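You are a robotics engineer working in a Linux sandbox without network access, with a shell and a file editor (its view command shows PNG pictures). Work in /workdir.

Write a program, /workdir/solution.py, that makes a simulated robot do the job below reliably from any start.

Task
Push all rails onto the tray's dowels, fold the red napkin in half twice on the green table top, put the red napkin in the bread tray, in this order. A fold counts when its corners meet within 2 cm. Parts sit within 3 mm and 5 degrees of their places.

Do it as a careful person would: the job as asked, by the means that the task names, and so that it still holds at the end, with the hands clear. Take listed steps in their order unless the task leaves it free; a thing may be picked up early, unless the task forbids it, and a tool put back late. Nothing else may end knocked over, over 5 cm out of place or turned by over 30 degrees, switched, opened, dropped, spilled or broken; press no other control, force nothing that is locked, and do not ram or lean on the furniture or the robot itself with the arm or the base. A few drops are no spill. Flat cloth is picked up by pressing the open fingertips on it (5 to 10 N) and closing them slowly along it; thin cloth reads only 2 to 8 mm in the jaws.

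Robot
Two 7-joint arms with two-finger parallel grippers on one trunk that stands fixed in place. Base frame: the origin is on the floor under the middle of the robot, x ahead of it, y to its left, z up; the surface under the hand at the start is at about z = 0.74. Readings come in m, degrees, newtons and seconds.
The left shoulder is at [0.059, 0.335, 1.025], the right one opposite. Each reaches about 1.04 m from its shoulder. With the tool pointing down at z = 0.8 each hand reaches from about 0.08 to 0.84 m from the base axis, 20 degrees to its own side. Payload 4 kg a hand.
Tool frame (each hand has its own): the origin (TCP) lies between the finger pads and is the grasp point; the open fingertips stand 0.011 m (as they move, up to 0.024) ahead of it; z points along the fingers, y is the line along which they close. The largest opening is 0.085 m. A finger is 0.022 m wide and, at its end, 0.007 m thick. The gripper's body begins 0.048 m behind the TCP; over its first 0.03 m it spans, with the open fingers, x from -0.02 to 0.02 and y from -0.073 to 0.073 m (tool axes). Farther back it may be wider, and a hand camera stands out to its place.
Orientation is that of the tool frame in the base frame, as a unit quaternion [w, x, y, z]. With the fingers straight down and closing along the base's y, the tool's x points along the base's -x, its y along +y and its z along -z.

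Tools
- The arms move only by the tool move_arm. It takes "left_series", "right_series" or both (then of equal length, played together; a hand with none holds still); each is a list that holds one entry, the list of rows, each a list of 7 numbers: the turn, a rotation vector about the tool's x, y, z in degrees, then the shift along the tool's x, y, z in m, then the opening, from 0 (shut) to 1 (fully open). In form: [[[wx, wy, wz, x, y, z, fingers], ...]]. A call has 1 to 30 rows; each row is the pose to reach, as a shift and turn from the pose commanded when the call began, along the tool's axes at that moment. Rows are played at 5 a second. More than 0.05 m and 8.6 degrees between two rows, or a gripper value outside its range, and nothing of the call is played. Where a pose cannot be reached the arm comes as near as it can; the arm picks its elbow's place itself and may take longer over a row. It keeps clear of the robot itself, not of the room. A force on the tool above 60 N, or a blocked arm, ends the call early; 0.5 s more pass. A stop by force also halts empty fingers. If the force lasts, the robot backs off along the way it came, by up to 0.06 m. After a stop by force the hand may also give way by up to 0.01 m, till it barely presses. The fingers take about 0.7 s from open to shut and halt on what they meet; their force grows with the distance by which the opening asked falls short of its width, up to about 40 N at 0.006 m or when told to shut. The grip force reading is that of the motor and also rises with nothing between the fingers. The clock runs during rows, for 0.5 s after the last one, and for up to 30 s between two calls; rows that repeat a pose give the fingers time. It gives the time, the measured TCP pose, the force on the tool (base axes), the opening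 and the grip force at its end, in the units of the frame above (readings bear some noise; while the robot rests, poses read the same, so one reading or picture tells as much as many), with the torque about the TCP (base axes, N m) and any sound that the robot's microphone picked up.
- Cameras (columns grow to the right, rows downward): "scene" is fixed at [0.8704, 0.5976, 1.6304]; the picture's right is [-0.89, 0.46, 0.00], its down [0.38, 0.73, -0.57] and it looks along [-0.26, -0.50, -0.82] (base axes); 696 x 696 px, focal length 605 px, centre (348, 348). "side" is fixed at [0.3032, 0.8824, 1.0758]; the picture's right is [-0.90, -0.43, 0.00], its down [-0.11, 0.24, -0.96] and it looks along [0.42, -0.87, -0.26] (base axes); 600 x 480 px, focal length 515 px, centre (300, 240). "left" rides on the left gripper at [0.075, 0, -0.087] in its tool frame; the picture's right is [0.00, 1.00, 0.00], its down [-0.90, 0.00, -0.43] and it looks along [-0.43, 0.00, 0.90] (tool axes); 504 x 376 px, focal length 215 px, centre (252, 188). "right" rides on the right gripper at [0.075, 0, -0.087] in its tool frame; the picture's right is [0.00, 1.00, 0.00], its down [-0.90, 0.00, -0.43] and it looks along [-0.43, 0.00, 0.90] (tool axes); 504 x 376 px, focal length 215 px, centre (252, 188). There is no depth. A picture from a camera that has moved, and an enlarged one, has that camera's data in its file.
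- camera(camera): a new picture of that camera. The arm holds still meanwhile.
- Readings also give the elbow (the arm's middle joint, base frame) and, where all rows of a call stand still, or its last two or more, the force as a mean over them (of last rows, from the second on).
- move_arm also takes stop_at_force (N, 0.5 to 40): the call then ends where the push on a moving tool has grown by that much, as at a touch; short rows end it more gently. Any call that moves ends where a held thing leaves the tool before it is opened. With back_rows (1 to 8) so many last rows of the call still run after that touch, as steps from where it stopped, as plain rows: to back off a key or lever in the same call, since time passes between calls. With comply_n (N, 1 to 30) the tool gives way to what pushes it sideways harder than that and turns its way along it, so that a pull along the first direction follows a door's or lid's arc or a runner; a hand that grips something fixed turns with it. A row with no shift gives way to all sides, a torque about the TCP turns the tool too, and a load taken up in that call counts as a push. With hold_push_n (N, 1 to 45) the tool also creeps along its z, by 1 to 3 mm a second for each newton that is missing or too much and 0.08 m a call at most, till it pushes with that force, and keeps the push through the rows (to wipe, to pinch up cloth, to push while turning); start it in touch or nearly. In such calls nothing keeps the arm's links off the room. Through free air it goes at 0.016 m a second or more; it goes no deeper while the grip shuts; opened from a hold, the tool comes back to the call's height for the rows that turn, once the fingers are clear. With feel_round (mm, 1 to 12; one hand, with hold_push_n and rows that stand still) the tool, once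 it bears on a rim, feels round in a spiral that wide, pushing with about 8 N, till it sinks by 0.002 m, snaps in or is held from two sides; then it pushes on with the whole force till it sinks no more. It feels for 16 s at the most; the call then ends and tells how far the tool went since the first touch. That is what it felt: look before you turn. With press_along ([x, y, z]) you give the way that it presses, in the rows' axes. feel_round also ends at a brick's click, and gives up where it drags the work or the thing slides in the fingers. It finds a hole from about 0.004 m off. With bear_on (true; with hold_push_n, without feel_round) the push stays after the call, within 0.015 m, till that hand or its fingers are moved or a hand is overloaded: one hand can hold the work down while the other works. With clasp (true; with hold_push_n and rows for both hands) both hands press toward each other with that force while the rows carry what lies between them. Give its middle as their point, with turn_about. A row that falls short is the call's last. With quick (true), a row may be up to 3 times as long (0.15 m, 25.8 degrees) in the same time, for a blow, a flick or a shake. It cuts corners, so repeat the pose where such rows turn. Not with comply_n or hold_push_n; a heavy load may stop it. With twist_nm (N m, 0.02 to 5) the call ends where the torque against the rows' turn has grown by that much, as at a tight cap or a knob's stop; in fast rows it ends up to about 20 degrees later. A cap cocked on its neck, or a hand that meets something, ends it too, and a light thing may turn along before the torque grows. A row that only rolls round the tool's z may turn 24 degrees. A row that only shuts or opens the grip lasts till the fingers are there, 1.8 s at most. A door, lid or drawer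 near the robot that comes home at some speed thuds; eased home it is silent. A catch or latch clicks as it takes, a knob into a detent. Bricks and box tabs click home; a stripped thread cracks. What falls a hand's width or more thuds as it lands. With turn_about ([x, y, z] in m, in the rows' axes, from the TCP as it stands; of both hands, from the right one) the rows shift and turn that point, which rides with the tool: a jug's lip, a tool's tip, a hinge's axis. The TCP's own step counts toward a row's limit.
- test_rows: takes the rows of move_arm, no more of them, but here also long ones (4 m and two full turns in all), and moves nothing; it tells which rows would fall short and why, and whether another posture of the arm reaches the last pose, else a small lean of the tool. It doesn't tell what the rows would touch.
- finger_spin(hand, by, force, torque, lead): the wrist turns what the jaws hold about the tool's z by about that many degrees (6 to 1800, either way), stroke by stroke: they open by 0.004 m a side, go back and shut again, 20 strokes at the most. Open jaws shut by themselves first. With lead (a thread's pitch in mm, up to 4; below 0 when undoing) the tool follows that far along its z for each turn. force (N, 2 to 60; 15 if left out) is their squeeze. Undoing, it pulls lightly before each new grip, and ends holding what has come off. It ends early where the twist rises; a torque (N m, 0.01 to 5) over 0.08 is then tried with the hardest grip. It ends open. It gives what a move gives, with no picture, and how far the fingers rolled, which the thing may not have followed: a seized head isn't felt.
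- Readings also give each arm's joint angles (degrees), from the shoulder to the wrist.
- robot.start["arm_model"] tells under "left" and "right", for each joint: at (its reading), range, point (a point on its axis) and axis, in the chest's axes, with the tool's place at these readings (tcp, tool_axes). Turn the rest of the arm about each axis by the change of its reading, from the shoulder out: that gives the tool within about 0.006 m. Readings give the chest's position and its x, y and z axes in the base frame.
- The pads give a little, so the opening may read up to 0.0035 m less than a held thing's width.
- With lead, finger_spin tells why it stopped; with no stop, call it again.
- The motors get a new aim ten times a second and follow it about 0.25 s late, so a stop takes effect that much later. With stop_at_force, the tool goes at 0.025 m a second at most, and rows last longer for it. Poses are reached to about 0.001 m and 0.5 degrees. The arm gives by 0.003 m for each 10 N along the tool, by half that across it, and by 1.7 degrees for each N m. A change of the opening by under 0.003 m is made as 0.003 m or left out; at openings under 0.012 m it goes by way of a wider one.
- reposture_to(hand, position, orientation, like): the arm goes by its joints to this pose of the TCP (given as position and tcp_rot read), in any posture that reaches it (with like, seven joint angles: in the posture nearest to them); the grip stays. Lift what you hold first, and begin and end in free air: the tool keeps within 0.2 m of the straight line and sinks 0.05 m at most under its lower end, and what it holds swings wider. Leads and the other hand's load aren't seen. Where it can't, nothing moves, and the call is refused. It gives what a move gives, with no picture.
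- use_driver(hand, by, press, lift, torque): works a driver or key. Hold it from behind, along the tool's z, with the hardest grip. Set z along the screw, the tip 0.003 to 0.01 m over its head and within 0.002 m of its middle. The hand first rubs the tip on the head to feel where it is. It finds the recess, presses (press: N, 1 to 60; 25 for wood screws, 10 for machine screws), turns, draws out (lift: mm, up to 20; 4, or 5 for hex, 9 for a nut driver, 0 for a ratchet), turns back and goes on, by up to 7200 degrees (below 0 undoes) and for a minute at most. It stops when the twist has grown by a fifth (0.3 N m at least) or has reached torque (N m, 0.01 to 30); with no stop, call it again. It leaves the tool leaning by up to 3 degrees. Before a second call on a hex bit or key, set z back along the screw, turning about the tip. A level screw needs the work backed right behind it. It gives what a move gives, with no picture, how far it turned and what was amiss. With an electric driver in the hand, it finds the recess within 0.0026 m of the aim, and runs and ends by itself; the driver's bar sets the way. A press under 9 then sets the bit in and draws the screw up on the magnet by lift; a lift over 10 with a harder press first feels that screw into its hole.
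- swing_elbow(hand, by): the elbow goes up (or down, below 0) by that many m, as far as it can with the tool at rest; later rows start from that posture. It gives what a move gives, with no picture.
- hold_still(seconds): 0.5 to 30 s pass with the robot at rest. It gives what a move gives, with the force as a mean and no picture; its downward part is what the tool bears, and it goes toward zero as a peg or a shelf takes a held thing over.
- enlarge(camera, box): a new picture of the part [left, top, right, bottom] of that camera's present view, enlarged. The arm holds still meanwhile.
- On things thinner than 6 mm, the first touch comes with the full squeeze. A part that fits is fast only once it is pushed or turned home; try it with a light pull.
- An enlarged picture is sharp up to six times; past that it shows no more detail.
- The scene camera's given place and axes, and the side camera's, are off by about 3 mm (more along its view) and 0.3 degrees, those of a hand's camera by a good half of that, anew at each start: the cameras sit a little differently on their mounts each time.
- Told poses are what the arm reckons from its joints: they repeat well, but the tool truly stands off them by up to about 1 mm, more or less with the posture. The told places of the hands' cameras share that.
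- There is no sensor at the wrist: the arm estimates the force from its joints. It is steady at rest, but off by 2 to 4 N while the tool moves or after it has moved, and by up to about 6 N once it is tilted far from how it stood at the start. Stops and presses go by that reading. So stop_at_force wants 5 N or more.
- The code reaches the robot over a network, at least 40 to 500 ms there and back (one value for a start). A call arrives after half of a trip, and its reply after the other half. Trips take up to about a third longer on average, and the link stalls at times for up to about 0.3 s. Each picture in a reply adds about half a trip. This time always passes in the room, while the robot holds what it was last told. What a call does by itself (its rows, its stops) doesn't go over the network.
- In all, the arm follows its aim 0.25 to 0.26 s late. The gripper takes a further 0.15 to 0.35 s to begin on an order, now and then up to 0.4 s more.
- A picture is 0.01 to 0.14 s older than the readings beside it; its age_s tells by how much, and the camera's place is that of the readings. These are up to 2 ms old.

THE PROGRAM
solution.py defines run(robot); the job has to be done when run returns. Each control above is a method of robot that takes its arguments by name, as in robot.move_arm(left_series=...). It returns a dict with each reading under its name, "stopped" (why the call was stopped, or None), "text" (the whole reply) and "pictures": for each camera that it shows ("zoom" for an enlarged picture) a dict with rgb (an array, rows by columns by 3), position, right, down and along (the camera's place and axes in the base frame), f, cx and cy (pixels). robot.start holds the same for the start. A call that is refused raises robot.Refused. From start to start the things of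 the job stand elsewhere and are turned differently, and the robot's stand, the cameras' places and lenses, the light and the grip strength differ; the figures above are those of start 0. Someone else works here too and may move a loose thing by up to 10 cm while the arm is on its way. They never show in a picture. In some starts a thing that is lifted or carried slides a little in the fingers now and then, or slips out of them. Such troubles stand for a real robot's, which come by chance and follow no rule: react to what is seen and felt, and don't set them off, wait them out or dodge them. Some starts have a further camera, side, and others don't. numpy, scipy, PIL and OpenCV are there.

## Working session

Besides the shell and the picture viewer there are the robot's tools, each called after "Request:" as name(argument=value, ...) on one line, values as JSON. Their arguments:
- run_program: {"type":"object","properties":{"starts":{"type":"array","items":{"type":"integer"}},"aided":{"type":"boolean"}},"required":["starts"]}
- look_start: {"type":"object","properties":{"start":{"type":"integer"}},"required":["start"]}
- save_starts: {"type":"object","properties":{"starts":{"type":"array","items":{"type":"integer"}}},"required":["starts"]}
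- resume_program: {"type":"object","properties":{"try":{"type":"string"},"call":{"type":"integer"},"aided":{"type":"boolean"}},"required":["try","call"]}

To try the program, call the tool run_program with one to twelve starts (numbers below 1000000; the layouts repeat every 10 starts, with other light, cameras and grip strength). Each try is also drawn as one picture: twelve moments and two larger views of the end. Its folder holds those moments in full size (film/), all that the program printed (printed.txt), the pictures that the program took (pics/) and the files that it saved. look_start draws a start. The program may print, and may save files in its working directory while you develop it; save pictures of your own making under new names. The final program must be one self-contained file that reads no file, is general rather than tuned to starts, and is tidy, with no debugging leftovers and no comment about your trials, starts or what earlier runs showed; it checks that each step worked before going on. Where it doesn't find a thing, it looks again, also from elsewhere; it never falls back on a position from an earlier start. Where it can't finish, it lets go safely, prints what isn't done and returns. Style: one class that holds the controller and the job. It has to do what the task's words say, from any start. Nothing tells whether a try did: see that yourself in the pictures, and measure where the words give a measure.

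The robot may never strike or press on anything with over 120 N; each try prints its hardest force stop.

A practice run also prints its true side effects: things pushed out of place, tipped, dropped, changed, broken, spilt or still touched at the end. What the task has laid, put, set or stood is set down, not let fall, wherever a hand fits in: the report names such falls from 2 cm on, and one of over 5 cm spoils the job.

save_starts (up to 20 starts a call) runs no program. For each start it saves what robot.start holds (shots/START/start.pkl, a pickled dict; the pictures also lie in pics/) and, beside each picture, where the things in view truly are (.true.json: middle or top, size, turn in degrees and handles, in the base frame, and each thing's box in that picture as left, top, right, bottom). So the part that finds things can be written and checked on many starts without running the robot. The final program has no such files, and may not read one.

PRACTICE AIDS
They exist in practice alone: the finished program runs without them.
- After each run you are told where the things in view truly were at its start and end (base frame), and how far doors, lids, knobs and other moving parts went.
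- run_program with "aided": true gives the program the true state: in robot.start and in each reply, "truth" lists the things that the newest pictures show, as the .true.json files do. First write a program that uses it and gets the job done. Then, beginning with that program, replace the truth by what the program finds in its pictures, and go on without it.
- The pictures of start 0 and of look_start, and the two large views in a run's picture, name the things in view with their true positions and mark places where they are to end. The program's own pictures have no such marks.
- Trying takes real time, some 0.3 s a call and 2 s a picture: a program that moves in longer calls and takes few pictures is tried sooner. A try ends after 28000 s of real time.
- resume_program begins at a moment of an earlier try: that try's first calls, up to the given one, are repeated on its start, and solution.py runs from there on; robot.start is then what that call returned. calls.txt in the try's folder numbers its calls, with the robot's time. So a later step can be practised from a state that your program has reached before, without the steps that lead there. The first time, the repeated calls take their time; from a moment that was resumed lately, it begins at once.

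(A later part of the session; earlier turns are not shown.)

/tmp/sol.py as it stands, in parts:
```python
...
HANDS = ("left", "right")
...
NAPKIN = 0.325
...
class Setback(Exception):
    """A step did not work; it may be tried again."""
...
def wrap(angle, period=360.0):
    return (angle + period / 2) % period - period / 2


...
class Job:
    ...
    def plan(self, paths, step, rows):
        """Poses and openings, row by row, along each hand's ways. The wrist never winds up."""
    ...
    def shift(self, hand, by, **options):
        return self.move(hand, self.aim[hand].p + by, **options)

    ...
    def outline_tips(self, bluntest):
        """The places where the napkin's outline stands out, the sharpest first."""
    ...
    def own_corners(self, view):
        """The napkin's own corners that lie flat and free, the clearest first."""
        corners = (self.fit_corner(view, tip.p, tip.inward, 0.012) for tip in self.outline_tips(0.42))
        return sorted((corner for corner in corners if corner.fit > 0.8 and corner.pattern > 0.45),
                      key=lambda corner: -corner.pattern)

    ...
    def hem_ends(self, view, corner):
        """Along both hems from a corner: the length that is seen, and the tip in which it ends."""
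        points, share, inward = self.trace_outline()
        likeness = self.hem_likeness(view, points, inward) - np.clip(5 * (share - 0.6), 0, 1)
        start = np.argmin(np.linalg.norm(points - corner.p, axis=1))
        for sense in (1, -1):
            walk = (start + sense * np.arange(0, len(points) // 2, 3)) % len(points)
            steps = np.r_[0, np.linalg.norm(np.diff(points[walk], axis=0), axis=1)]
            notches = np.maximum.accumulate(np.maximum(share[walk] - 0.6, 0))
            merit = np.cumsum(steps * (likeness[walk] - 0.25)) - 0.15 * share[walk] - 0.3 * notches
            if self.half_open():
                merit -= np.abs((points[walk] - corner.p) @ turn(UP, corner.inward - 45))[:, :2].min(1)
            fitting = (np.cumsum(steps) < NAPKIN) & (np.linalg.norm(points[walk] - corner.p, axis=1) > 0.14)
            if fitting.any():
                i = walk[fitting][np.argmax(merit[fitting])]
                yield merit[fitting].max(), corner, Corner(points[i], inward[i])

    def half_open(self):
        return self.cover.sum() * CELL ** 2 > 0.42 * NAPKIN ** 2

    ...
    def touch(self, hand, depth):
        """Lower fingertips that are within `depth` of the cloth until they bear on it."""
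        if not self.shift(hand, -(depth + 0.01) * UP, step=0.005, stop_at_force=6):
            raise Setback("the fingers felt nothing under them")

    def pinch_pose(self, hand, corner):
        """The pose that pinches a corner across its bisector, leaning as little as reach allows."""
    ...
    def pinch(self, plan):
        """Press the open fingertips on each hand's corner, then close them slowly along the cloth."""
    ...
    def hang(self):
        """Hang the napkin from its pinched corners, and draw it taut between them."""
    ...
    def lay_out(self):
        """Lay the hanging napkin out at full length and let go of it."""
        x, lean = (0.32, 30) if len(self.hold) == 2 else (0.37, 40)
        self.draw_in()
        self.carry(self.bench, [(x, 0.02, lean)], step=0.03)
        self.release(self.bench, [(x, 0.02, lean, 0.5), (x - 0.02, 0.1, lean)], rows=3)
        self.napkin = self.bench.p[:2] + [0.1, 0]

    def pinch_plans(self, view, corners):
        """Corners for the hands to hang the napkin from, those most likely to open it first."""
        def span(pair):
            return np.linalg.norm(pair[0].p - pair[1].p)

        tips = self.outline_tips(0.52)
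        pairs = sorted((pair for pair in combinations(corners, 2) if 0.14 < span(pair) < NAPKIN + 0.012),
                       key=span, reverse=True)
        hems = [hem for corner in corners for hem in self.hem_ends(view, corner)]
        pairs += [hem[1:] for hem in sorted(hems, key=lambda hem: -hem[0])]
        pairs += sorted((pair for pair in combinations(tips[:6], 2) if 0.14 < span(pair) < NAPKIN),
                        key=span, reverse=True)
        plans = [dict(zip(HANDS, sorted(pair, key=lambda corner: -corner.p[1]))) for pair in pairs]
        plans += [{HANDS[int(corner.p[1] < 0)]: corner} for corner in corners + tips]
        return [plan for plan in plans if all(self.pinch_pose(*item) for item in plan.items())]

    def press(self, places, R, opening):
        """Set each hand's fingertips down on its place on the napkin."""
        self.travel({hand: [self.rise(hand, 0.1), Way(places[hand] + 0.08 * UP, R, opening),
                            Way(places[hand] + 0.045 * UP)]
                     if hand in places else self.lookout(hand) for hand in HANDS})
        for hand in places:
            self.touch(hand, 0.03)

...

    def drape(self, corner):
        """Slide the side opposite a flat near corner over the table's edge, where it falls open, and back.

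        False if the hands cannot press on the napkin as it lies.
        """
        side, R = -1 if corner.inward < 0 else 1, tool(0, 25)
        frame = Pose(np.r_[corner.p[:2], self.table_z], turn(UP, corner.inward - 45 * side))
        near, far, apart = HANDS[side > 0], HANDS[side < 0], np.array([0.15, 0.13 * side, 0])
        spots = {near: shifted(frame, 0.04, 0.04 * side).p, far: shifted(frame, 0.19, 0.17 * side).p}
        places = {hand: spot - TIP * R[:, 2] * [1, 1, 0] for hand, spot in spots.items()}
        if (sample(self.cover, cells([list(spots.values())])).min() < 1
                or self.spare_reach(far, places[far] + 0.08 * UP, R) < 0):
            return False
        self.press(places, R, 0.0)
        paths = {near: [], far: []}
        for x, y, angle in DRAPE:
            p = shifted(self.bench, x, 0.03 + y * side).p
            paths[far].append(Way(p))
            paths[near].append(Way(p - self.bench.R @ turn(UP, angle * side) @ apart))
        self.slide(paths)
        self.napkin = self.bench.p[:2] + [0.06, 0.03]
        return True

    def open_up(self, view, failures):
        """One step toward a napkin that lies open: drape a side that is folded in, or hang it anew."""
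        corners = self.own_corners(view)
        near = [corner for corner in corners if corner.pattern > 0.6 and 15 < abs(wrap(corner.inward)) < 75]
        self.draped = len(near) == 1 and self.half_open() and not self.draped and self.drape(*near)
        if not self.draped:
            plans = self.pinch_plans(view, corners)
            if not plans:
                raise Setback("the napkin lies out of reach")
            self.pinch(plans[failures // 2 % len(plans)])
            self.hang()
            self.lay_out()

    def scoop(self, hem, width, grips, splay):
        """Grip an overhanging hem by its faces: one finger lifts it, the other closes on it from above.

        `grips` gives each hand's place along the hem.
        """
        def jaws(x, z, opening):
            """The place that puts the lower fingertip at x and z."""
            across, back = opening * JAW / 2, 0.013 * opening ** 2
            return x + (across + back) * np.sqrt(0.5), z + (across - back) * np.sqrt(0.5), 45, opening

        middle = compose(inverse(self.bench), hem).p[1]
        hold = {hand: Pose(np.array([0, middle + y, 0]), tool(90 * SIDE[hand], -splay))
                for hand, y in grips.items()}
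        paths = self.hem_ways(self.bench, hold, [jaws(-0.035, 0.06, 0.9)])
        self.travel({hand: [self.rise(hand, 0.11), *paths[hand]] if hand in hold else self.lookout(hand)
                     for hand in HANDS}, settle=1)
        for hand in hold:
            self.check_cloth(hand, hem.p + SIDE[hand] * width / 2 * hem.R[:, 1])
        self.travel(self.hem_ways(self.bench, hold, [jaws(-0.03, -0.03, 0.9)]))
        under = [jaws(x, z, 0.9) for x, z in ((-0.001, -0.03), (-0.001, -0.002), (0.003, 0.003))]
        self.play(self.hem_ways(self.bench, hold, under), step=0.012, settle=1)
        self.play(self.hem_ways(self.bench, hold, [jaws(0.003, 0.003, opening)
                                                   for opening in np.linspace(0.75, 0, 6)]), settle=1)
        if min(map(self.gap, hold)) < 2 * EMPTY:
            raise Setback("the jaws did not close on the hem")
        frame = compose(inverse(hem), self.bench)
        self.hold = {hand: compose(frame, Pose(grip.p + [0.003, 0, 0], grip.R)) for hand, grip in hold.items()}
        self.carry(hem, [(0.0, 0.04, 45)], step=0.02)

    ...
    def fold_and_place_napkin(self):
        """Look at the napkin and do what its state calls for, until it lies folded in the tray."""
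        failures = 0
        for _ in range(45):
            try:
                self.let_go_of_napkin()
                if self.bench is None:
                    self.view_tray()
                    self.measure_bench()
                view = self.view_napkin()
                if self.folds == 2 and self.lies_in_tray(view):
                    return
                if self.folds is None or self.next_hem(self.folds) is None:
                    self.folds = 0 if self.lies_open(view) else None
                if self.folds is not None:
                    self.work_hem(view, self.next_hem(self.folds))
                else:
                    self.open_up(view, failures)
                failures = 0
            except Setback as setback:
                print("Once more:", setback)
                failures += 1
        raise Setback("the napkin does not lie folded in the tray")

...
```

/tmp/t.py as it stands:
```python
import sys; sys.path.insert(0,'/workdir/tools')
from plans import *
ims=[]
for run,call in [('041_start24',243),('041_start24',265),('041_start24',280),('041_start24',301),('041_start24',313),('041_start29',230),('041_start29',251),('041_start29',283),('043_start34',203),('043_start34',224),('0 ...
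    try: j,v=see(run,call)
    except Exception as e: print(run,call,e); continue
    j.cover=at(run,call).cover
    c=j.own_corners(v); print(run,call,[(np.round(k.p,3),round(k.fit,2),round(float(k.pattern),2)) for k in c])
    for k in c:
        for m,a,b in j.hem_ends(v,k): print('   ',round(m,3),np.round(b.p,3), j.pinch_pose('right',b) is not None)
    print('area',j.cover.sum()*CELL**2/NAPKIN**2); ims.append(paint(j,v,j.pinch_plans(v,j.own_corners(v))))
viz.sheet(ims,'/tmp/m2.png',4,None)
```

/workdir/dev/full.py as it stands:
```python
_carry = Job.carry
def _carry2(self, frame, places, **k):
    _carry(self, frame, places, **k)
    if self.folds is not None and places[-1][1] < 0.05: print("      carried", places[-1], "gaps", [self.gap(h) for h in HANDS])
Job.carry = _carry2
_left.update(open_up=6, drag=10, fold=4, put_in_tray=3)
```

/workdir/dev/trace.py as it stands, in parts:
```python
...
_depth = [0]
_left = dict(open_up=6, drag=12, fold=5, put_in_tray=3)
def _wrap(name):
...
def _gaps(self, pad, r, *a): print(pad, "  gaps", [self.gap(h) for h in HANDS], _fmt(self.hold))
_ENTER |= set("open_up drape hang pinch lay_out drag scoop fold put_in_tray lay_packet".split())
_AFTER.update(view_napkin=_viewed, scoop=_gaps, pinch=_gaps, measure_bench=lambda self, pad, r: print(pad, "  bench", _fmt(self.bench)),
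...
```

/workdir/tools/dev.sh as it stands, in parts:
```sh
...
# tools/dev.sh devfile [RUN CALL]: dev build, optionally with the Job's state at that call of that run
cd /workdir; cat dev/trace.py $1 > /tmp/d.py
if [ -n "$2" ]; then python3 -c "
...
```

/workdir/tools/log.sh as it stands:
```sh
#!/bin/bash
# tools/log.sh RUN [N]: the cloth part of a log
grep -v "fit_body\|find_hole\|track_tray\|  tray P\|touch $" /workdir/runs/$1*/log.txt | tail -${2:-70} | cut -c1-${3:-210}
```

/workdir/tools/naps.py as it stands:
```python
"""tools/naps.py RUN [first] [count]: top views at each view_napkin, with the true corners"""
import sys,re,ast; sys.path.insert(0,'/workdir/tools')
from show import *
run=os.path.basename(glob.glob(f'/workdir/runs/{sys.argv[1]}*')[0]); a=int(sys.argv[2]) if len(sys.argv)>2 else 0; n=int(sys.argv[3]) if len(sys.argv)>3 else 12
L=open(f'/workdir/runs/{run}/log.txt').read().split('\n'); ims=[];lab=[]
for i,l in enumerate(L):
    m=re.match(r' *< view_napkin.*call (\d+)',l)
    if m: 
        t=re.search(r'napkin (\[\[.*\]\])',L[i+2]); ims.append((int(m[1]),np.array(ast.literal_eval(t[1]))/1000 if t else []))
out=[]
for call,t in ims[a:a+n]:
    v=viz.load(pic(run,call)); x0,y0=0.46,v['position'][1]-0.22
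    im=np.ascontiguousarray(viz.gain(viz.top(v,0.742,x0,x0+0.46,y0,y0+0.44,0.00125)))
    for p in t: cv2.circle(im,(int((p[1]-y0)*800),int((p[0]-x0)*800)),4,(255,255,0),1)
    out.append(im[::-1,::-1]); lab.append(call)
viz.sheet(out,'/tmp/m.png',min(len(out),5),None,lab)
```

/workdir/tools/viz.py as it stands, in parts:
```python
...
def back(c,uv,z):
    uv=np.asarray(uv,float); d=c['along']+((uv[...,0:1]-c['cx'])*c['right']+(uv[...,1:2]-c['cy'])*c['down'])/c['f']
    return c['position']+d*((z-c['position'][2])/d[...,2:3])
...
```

```bash
cd /workdir; tools/log.sh 049 60 200 | grep -v "^ *File\|^    [a-z~^ ] *[a-z~^]" | head -40; python3 tools/naps.py 049
```

```text
      [219]  ['right hand out of reach, approached as far as the arm can: row 2 (row 2: the arm would meet the other arm; short by 0.007 m and 0.0 degrees)']
  ! pinch: the fingers felt nothing under them [call 219]
! open_up: the fingers felt nothing under them [call 219]
Once more: the fingers felt nothing under them
      [220]  ['left hand out of reach, approached as far as the arm can: row 6 (row 6: the arm would meet the other arm; short by 0.009 m and 0.0 degrees)']
< view_napkin = view [call 222 cpu 0.1]
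   sides [0.2543 0.2573] fill 0.80 folds None
   napkin [[573,180,741],[572,-15,741],[719,-19,755],[775,193,746]] open 0.5 pairs [147 195 202 219 247 290]
< lies_open = False [call 222 cpu 0.0]
> open_up (view, 1)  [call 222 t=407]
  < own_corners = (([0.572 0.177 0.742], -41.3650, 0.8950, 0.8475296), ([0.827 0.185 0.742], -135.7951, 0.8456, 0.76137364), ([ 0.573 -0.014  0.742], 44.6033, 0.8410, 0.5976995)) [call 222 cpu 0.1]
  > drape (([0.572 0.177 0.742], -41.3650, 0.8950, 0.8475296))  [call 222 t=407]
  < drape = True [call 228 cpu 0.1]
< view_napkin = view [call 230 cpu 0.1]
   sides [0.259  0.2775] fill 0.75 folds None
   napkin [[576,184,741],[550,3,741],[702,-95,741],[780,181,746]] open 0.53 pairs [180 182 204 286 290 306]
< lies_open = False [call 230 cpu 0.0]
> open_up (view, 0)  [call 230 t=430]
  < own_corners = (([0.574 0.181 0.742], -47.4550, 0.8977, 0.84059924), ([0.551 0.002 0.742], 28.0565, 0.8774, 0.7845683), ([ 0.702 -0.094  0.742], 35.9967, 0.8653, 0.76647586), ([0.829 0.167 0.742], 
  > pinch ({left: ([0.829 0.167 0.742], -139.8043, 0.8024, 0.7302718), right: ([0.551 0.002 0.742], 28.0565, 0.8774, 0.7845683)})  [call 230 t=430]
      [234]  ['left hand out of reach, approached as far as the arm can: row 5 (row 5: the arm would meet the other arm; short by 0.007 m and 0.0 degrees)']
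  ! pinch: the fingers felt nothing under them [call 234]
! open_up: the fingers felt nothing under them [call 234]
Once more: the fingers felt nothing under them
      [235]  ['left hand out of reach, approached as far as the arm can: row 4 (row 4: the arm would meet the other arm; short by 0.007 m and 0.0 degrees)']
< view_napkin = view [call 237 cpu 0.1]
   sides [0.2602 0.2767] fill 0.75 folds None
   napkin [[576,184,741],[550,3,741],[702,-95,741],[780,181,742]] open 0.53 pairs [180 182 204 286 290 306]
< lies_open = False [call 237 cpu 0.0]
> open_up (view, 1)  [call 237 t=443]
  < own_corners = (([ 0.703 -0.095  0.742], 37.0707, 0.8658, 0.75751805), ([0.831 0.167 0.742], -141.6534, 0.8405, 0.74406934), ([0.552 0.002 0.742], 28.9939, 0.8577, 0.69575113)) [call 237 cpu 0.1]
  > pinch ({left: ([0.831 0.167 0.742], -141.6534, 0.8405, 0.74406934), right: ([0.552 0.002 0.742], 28.9939, 0.8577, 0.69575113)})  [call 237 t=443]
      [241]  ['left hand out of reach, approached as far as the arm can: row 4 (row 4: the arm would meet the other arm; short by 0.005 m and 0.0 degrees)']
  ! pinch: the fingers felt nothing under them [call 241]
! open_up: the fingers felt nothing under them [call 241]
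Once more: the fingers felt nothing under them
      [242]  ['left hand out of reach, approached as far as the arm can: row 4 (row 4: the arm would meet the other arm; short by 0.007 m and 0.0 degrees)']
< view_napkin = view [call 244 cpu 0.1]
   sides [0.2604 0.2774] fill 0.75 folds None
   napkin [[576,184,741],[550,3,741],[702,-95,741],[780,181,742]] open 0.53 pairs [180 182 204 286 290 306]
```

View /tmp/m.png

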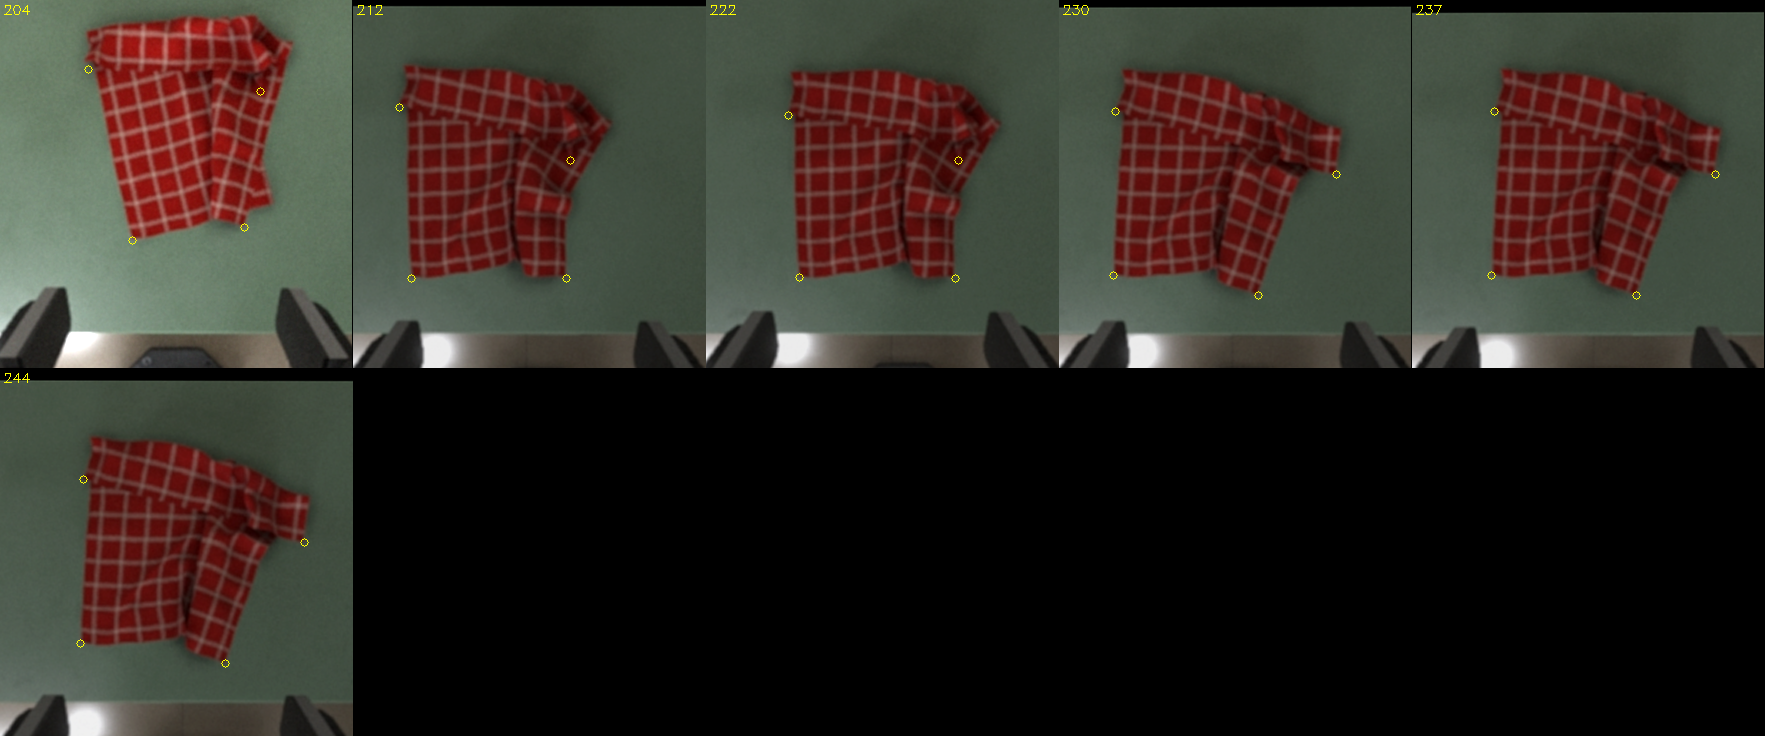

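```bash
cd /workdir && python3 - <<'E'
p='src/e_cloth.py'; s=open(p).read()
def rep(a,b):
    global s
    assert s.count(a)==1,(s.count(a),a); s=s.replace(a,b)
def cut(a,b,new=''):
    global s
    i=s.index(a); j=s.index(b,i); s=s[:i]+new+s[j:]
rep('corner.pattern > 0.45','corner.pattern > 0.52')
rep('(likeness[walk] - 0.25)','(likeness[walk] - 0.12)')
cut('    def pinch_plans','    def press(','''    def pinch_plans(self, view):
        """Corners for the hands to hang the napkin from, those most likely to open it first."""
        def apart(pair):
            return np.abs(pair[0].p - pair[1].p)

        corners, tips = self.own_corners(view), self.outline_tips(0.52)
        hems = [hem for corner in corners for hem in self.hem_ends(view, corner)]
        pairs = [*sorted(combinations(corners, 2), key=lambda pair: max(pair[0].p[0], pair[1].p[0])),
                 *(hem[1:] for hem in sorted(hems, key=lambda hem: -hem[0])),
                 *sorted(combinations(tips[:6], 2), key=lambda pair: apart(pair)[0] - 2 * apart(pair)[1])]
        plans = [dict(zip(HANDS, sorted(pair, key=lambda corner: -corner.p[1]))) for pair in pairs
                 if apart(pair)[1] > max(0.125, 0.8 * apart(pair)[0])
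                 and np.linalg.norm(apart(pair)) < NAPKIN + 0.012]
        plans += [{HANDS[int(corner.p[1] < 0)]: corner} for corner in corners + tips]
        return [plan for plan in plans if all(self.pinch_pose(*item) for item in plan.items())]

    def spread(self, view, attempt):
        """Pinch the napkin up, hang it and lay it out."""
        plans = self.pinch_plans(view)
        if not plans:
            raise Setback("the napkin lies out of reach")
        self.pinch(plans[attempt // 2 % len(plans)])
        self.hang()
        self.lay_out()
        self.draped = False

''')
cut('    def open_up','    def scoop')
rep('''    def drape(self, corner):
        """Slide the side opposite a flat near corner over the table's edge, where it falls open, and back.

        False if the hands cannot press on the napkin as it lies.
        """
''','''    def drape(self, view):
        """Slide a side that is folded in over the table's edge, where it falls open, and back.

        False unless the napkin lies half open, in reach, and with just one free corner at the front.
        """
        corners = [corner for corner in self.own_corners(view) if 15 < abs(wrap(corner.inward)) < 75]
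        if len(corners) != 1 or not self.half_open():
            return False
        corner, = corners
''')
rep("-1 if corner.inward < 0 else 1","-1 if wrap(corner.inward) < 0 else 1")
rep('''        self.press(places, R, 0.0)
''','''        self.draped = True
        self.press(places, R, 0.0)
''')
rep('''                else:
                    self.open_up(view, failures)
                failures = 0
''','''                elif self.draped or not self.drape(view):
                    self.spread(view, failures)
                    failures = 0
''')
rep('''            self.pinch_plans(view,''' if False else '''        self.shift(hand, -(depth''' if False else '''"""Lower fingertips that are''','''"""Lower fingertips that are''')
open(p,'w').write(s)
p='dev/trace.py'; s=open(p).read()
rep('"open_up drape hang pinch','"spread drape hang pinch')
rep('_left = dict(open_up=6,','_left = dict(spread=5,')
open(p,'w').write(s)
E
sed -i 's/open_up=./spread=5/' dev/full.py dev/x2.py; sed -i 's/j.pinch_plans(v,j.own_corners(v))/j.pinch_plans(v)/' tools/plans.py /tmp/t.py
sed -i "s/('043_start34',246)\]/('043_start34',246),('043_start34',184),('049_start34',212),('049_start34',230),('045_start34',223)]/; s/,4,None)/,5,380)/" /tmp/t.py; tools/build.sh "" /tmp/sol.py; python3 /tmp/t.py >/dev/null; tools/dev.sh dev/x2.py 043_start34 184
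```

```text
(no output)
```

View /tmp/m2.png

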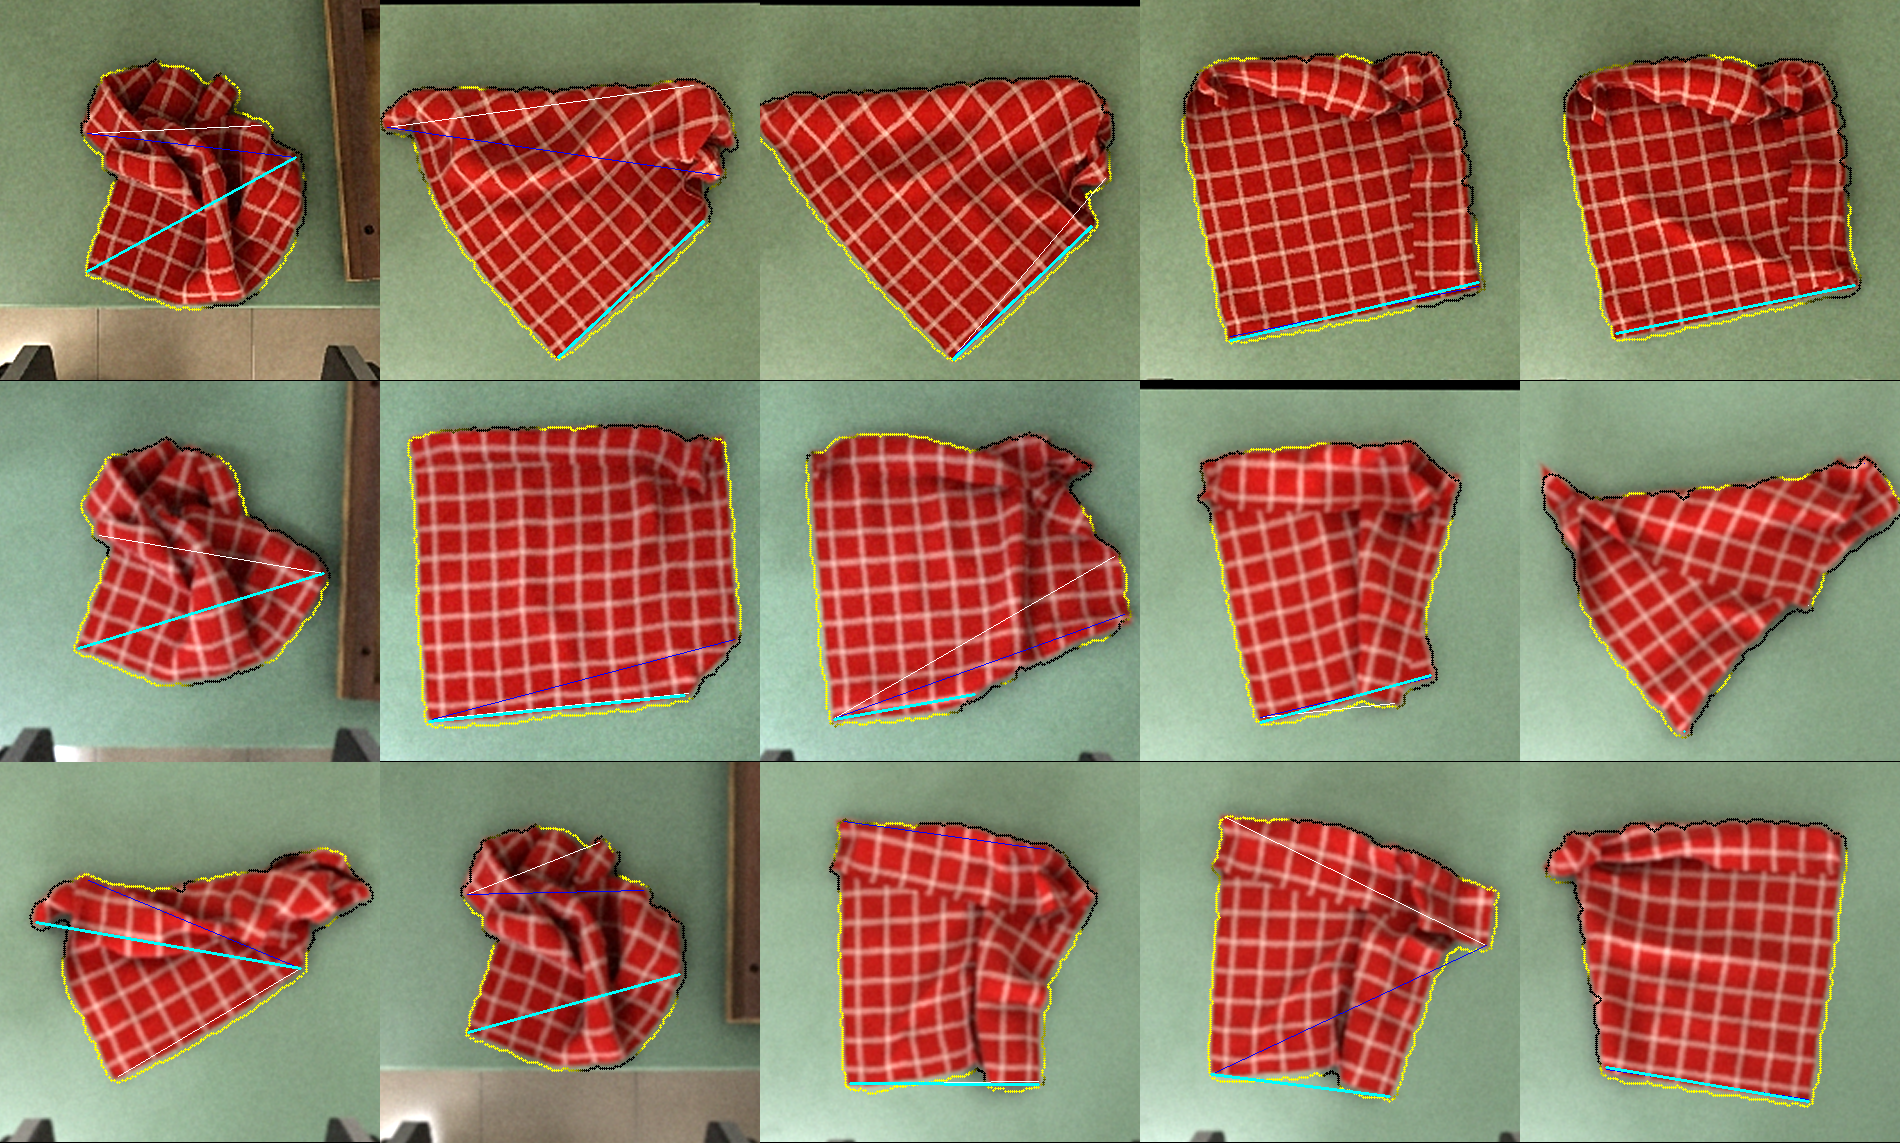

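Request:
resume_program(try="043_start34", call=184, aided=true)

```text
start 34: the program ran to its end; ended at 369 s after 22 calls; force stops 0; side effects: none; picture: runs/050_start34/film.png
truly, at the start (base frame, m): short tray rail middle [0.707, -0.051, 0.755], turned -1.0 degrees; short tray rail middle [0.811, 0.026, 0.755], turned 6.0 degrees; short tray rail middle [0.693, 0.123, 0.755], turned -167.0 degrees; long tray rail middle [0.71, 0.189, 0.755], turned 0.0 degrees; long tray rail middle [0.777, 0.321, 0.755], turned 2.0 degrees; red napkin middle [0.634, -0.218, 0.755], its own corners [[0.674, -0.182, 0.741], [0.724, -0.252, 0.76], [0.641, -0.31, 0.741], [0.537, -0.122, 0.742]], 36% lying open; green table top top [0.77, -0.18, 0.74], turned -90.0 degrees; bread tray inside top [0.675, -0.515, 0.752], turned -90.0 degrees; bread tray middle [0.71, -0.515, 0.758], turned -90.0 degrees
truly, at the end (base frame, m): short tray rail middle [0.866, -0.521, 0.767], turned -91.0 degrees; short tray rail middle [0.555, -0.516, 0.767], turned -91.0 degrees; short tray rail middle [0.795, -0.52, 0.767], turned 89.0 degrees; long tray rail middle [0.712, -0.393, 0.767], turned -1.0 degrees; long tray rail middle [0.708, -0.645, 0.767], turned -1.0 degrees; red napkin middle [0.783, -0.022, 0.743], its own corners [[0.615, 0.107, 0.741], [0.674, -0.205, 0.741], [0.795, -0.141, 0.747], [0.823, 0.141, 0.762]], 72% lying open; green table top top [0.77, -0.18, 0.74], turned -90.0 degrees; bread tray inside top [0.675, -0.518, 0.752], turned -91.0 degrees
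Crash ise RuntimeError("dev limit on " + name)
                        ^^^^^^^^^^^^^^^^^^^^^^^^^^^^^^^^^^^^^^^^^^
RuntimeError: de
END call 206 t 367.8
```

```bash
cd /workdir; tools/log.sh 050 70 200 | grep -v "^ *File\|^    [a-z~^ ] *[a-z~^]\|own_corners\|sides\|> spread\|> hang\|> lay_out\|view_napkin" | head -40; python3 tools/naps.py 050
```

```text
   napkin [[674,-182,741],[724,-252,760],[641,-310,741],[537,-122,742]] open 0.36 pairs [ 88 103 132 149 214 228]
< lies_open = False [call 186 cpu 0.0]
> drape (view)  [call 186 t=312]
< drape = False [call 186 cpu 0.1]
  > pinch ({left: ([ 0.539 -0.124  0.742], -66.4627, 0.8521, 0.833115), right: ([ 0.644 -0.332  0.74 ], 114.97792, 0.0000, 0.0000)})  [call 186 t=312]
   napkin [[615,107,741],[674,-205,741],[795,-141,747],[823,141,762]] open 0.72 pairs [137 211 283 306 317 377]
< lies_open = True [call 206 cpu 0.1]
Crash ise RuntimeError("dev limit on " + name)
RuntimeError: dev limit on drag

Traceback (most recent call last):
RuntimeError: dev limit on drag
END call 206 t 367.8
```

View /tmp/m.png

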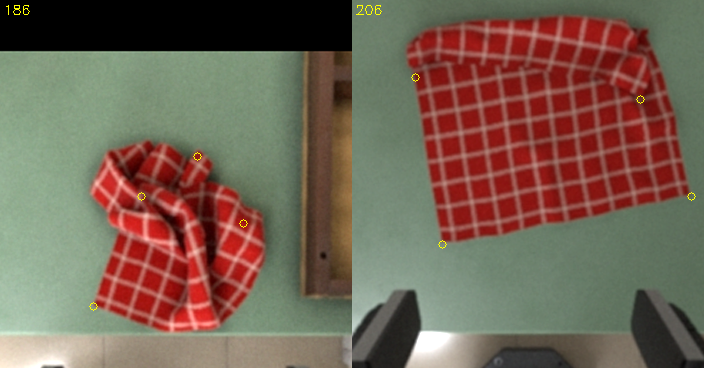

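```bash
cd /workdir && wc -l src/*.py && cat dev/full.py && cat tools/dev.sh tools/build.sh
```

```text
  204 src/a_head.py
  113 src/b_motion.py
  241 src/c_vision.py
  534 src/d_rails.py
  479 src/e_cloth.py
   53 src/probe_base.py
   34 src/z_run.py
 1658 total
_carry = Job.carry
def _carry2(self, frame, places, **k):
    _carry(self, frame, places, **k)
    if self.folds is not None and places[-1][1] < 0.05: print("      carried", places[-1], "gaps", [self.gap(h) for h in HANDS])
Job.carry = _carry2
_left.update(spread=5, drag=10, fold=4, put_in_tray=3)
#!/bin/bash
# tools/dev.sh devfile [RUN CALL]: dev build, optionally with the Job's state at that call of that run
cd /workdir; cat dev/trace.py $1 > /tmp/d.py
if [ -n "$2" ]; then python3 -c "
import pickle,base64
s=pickle.load(open('runs/$2/state.pkl','rb'))
print('_RESUME = (%d, %r)' % ($3, base64.b64encode(s[$3])))" >> /tmp/d.py; fi
tools/build.sh /tmp/d.py
#!/bin/bash
cd /workdir; cat src/[a-z]_*.py $1 > ${2:-solution.py}; python3 -m py_compile ${2:-solution.py}
```

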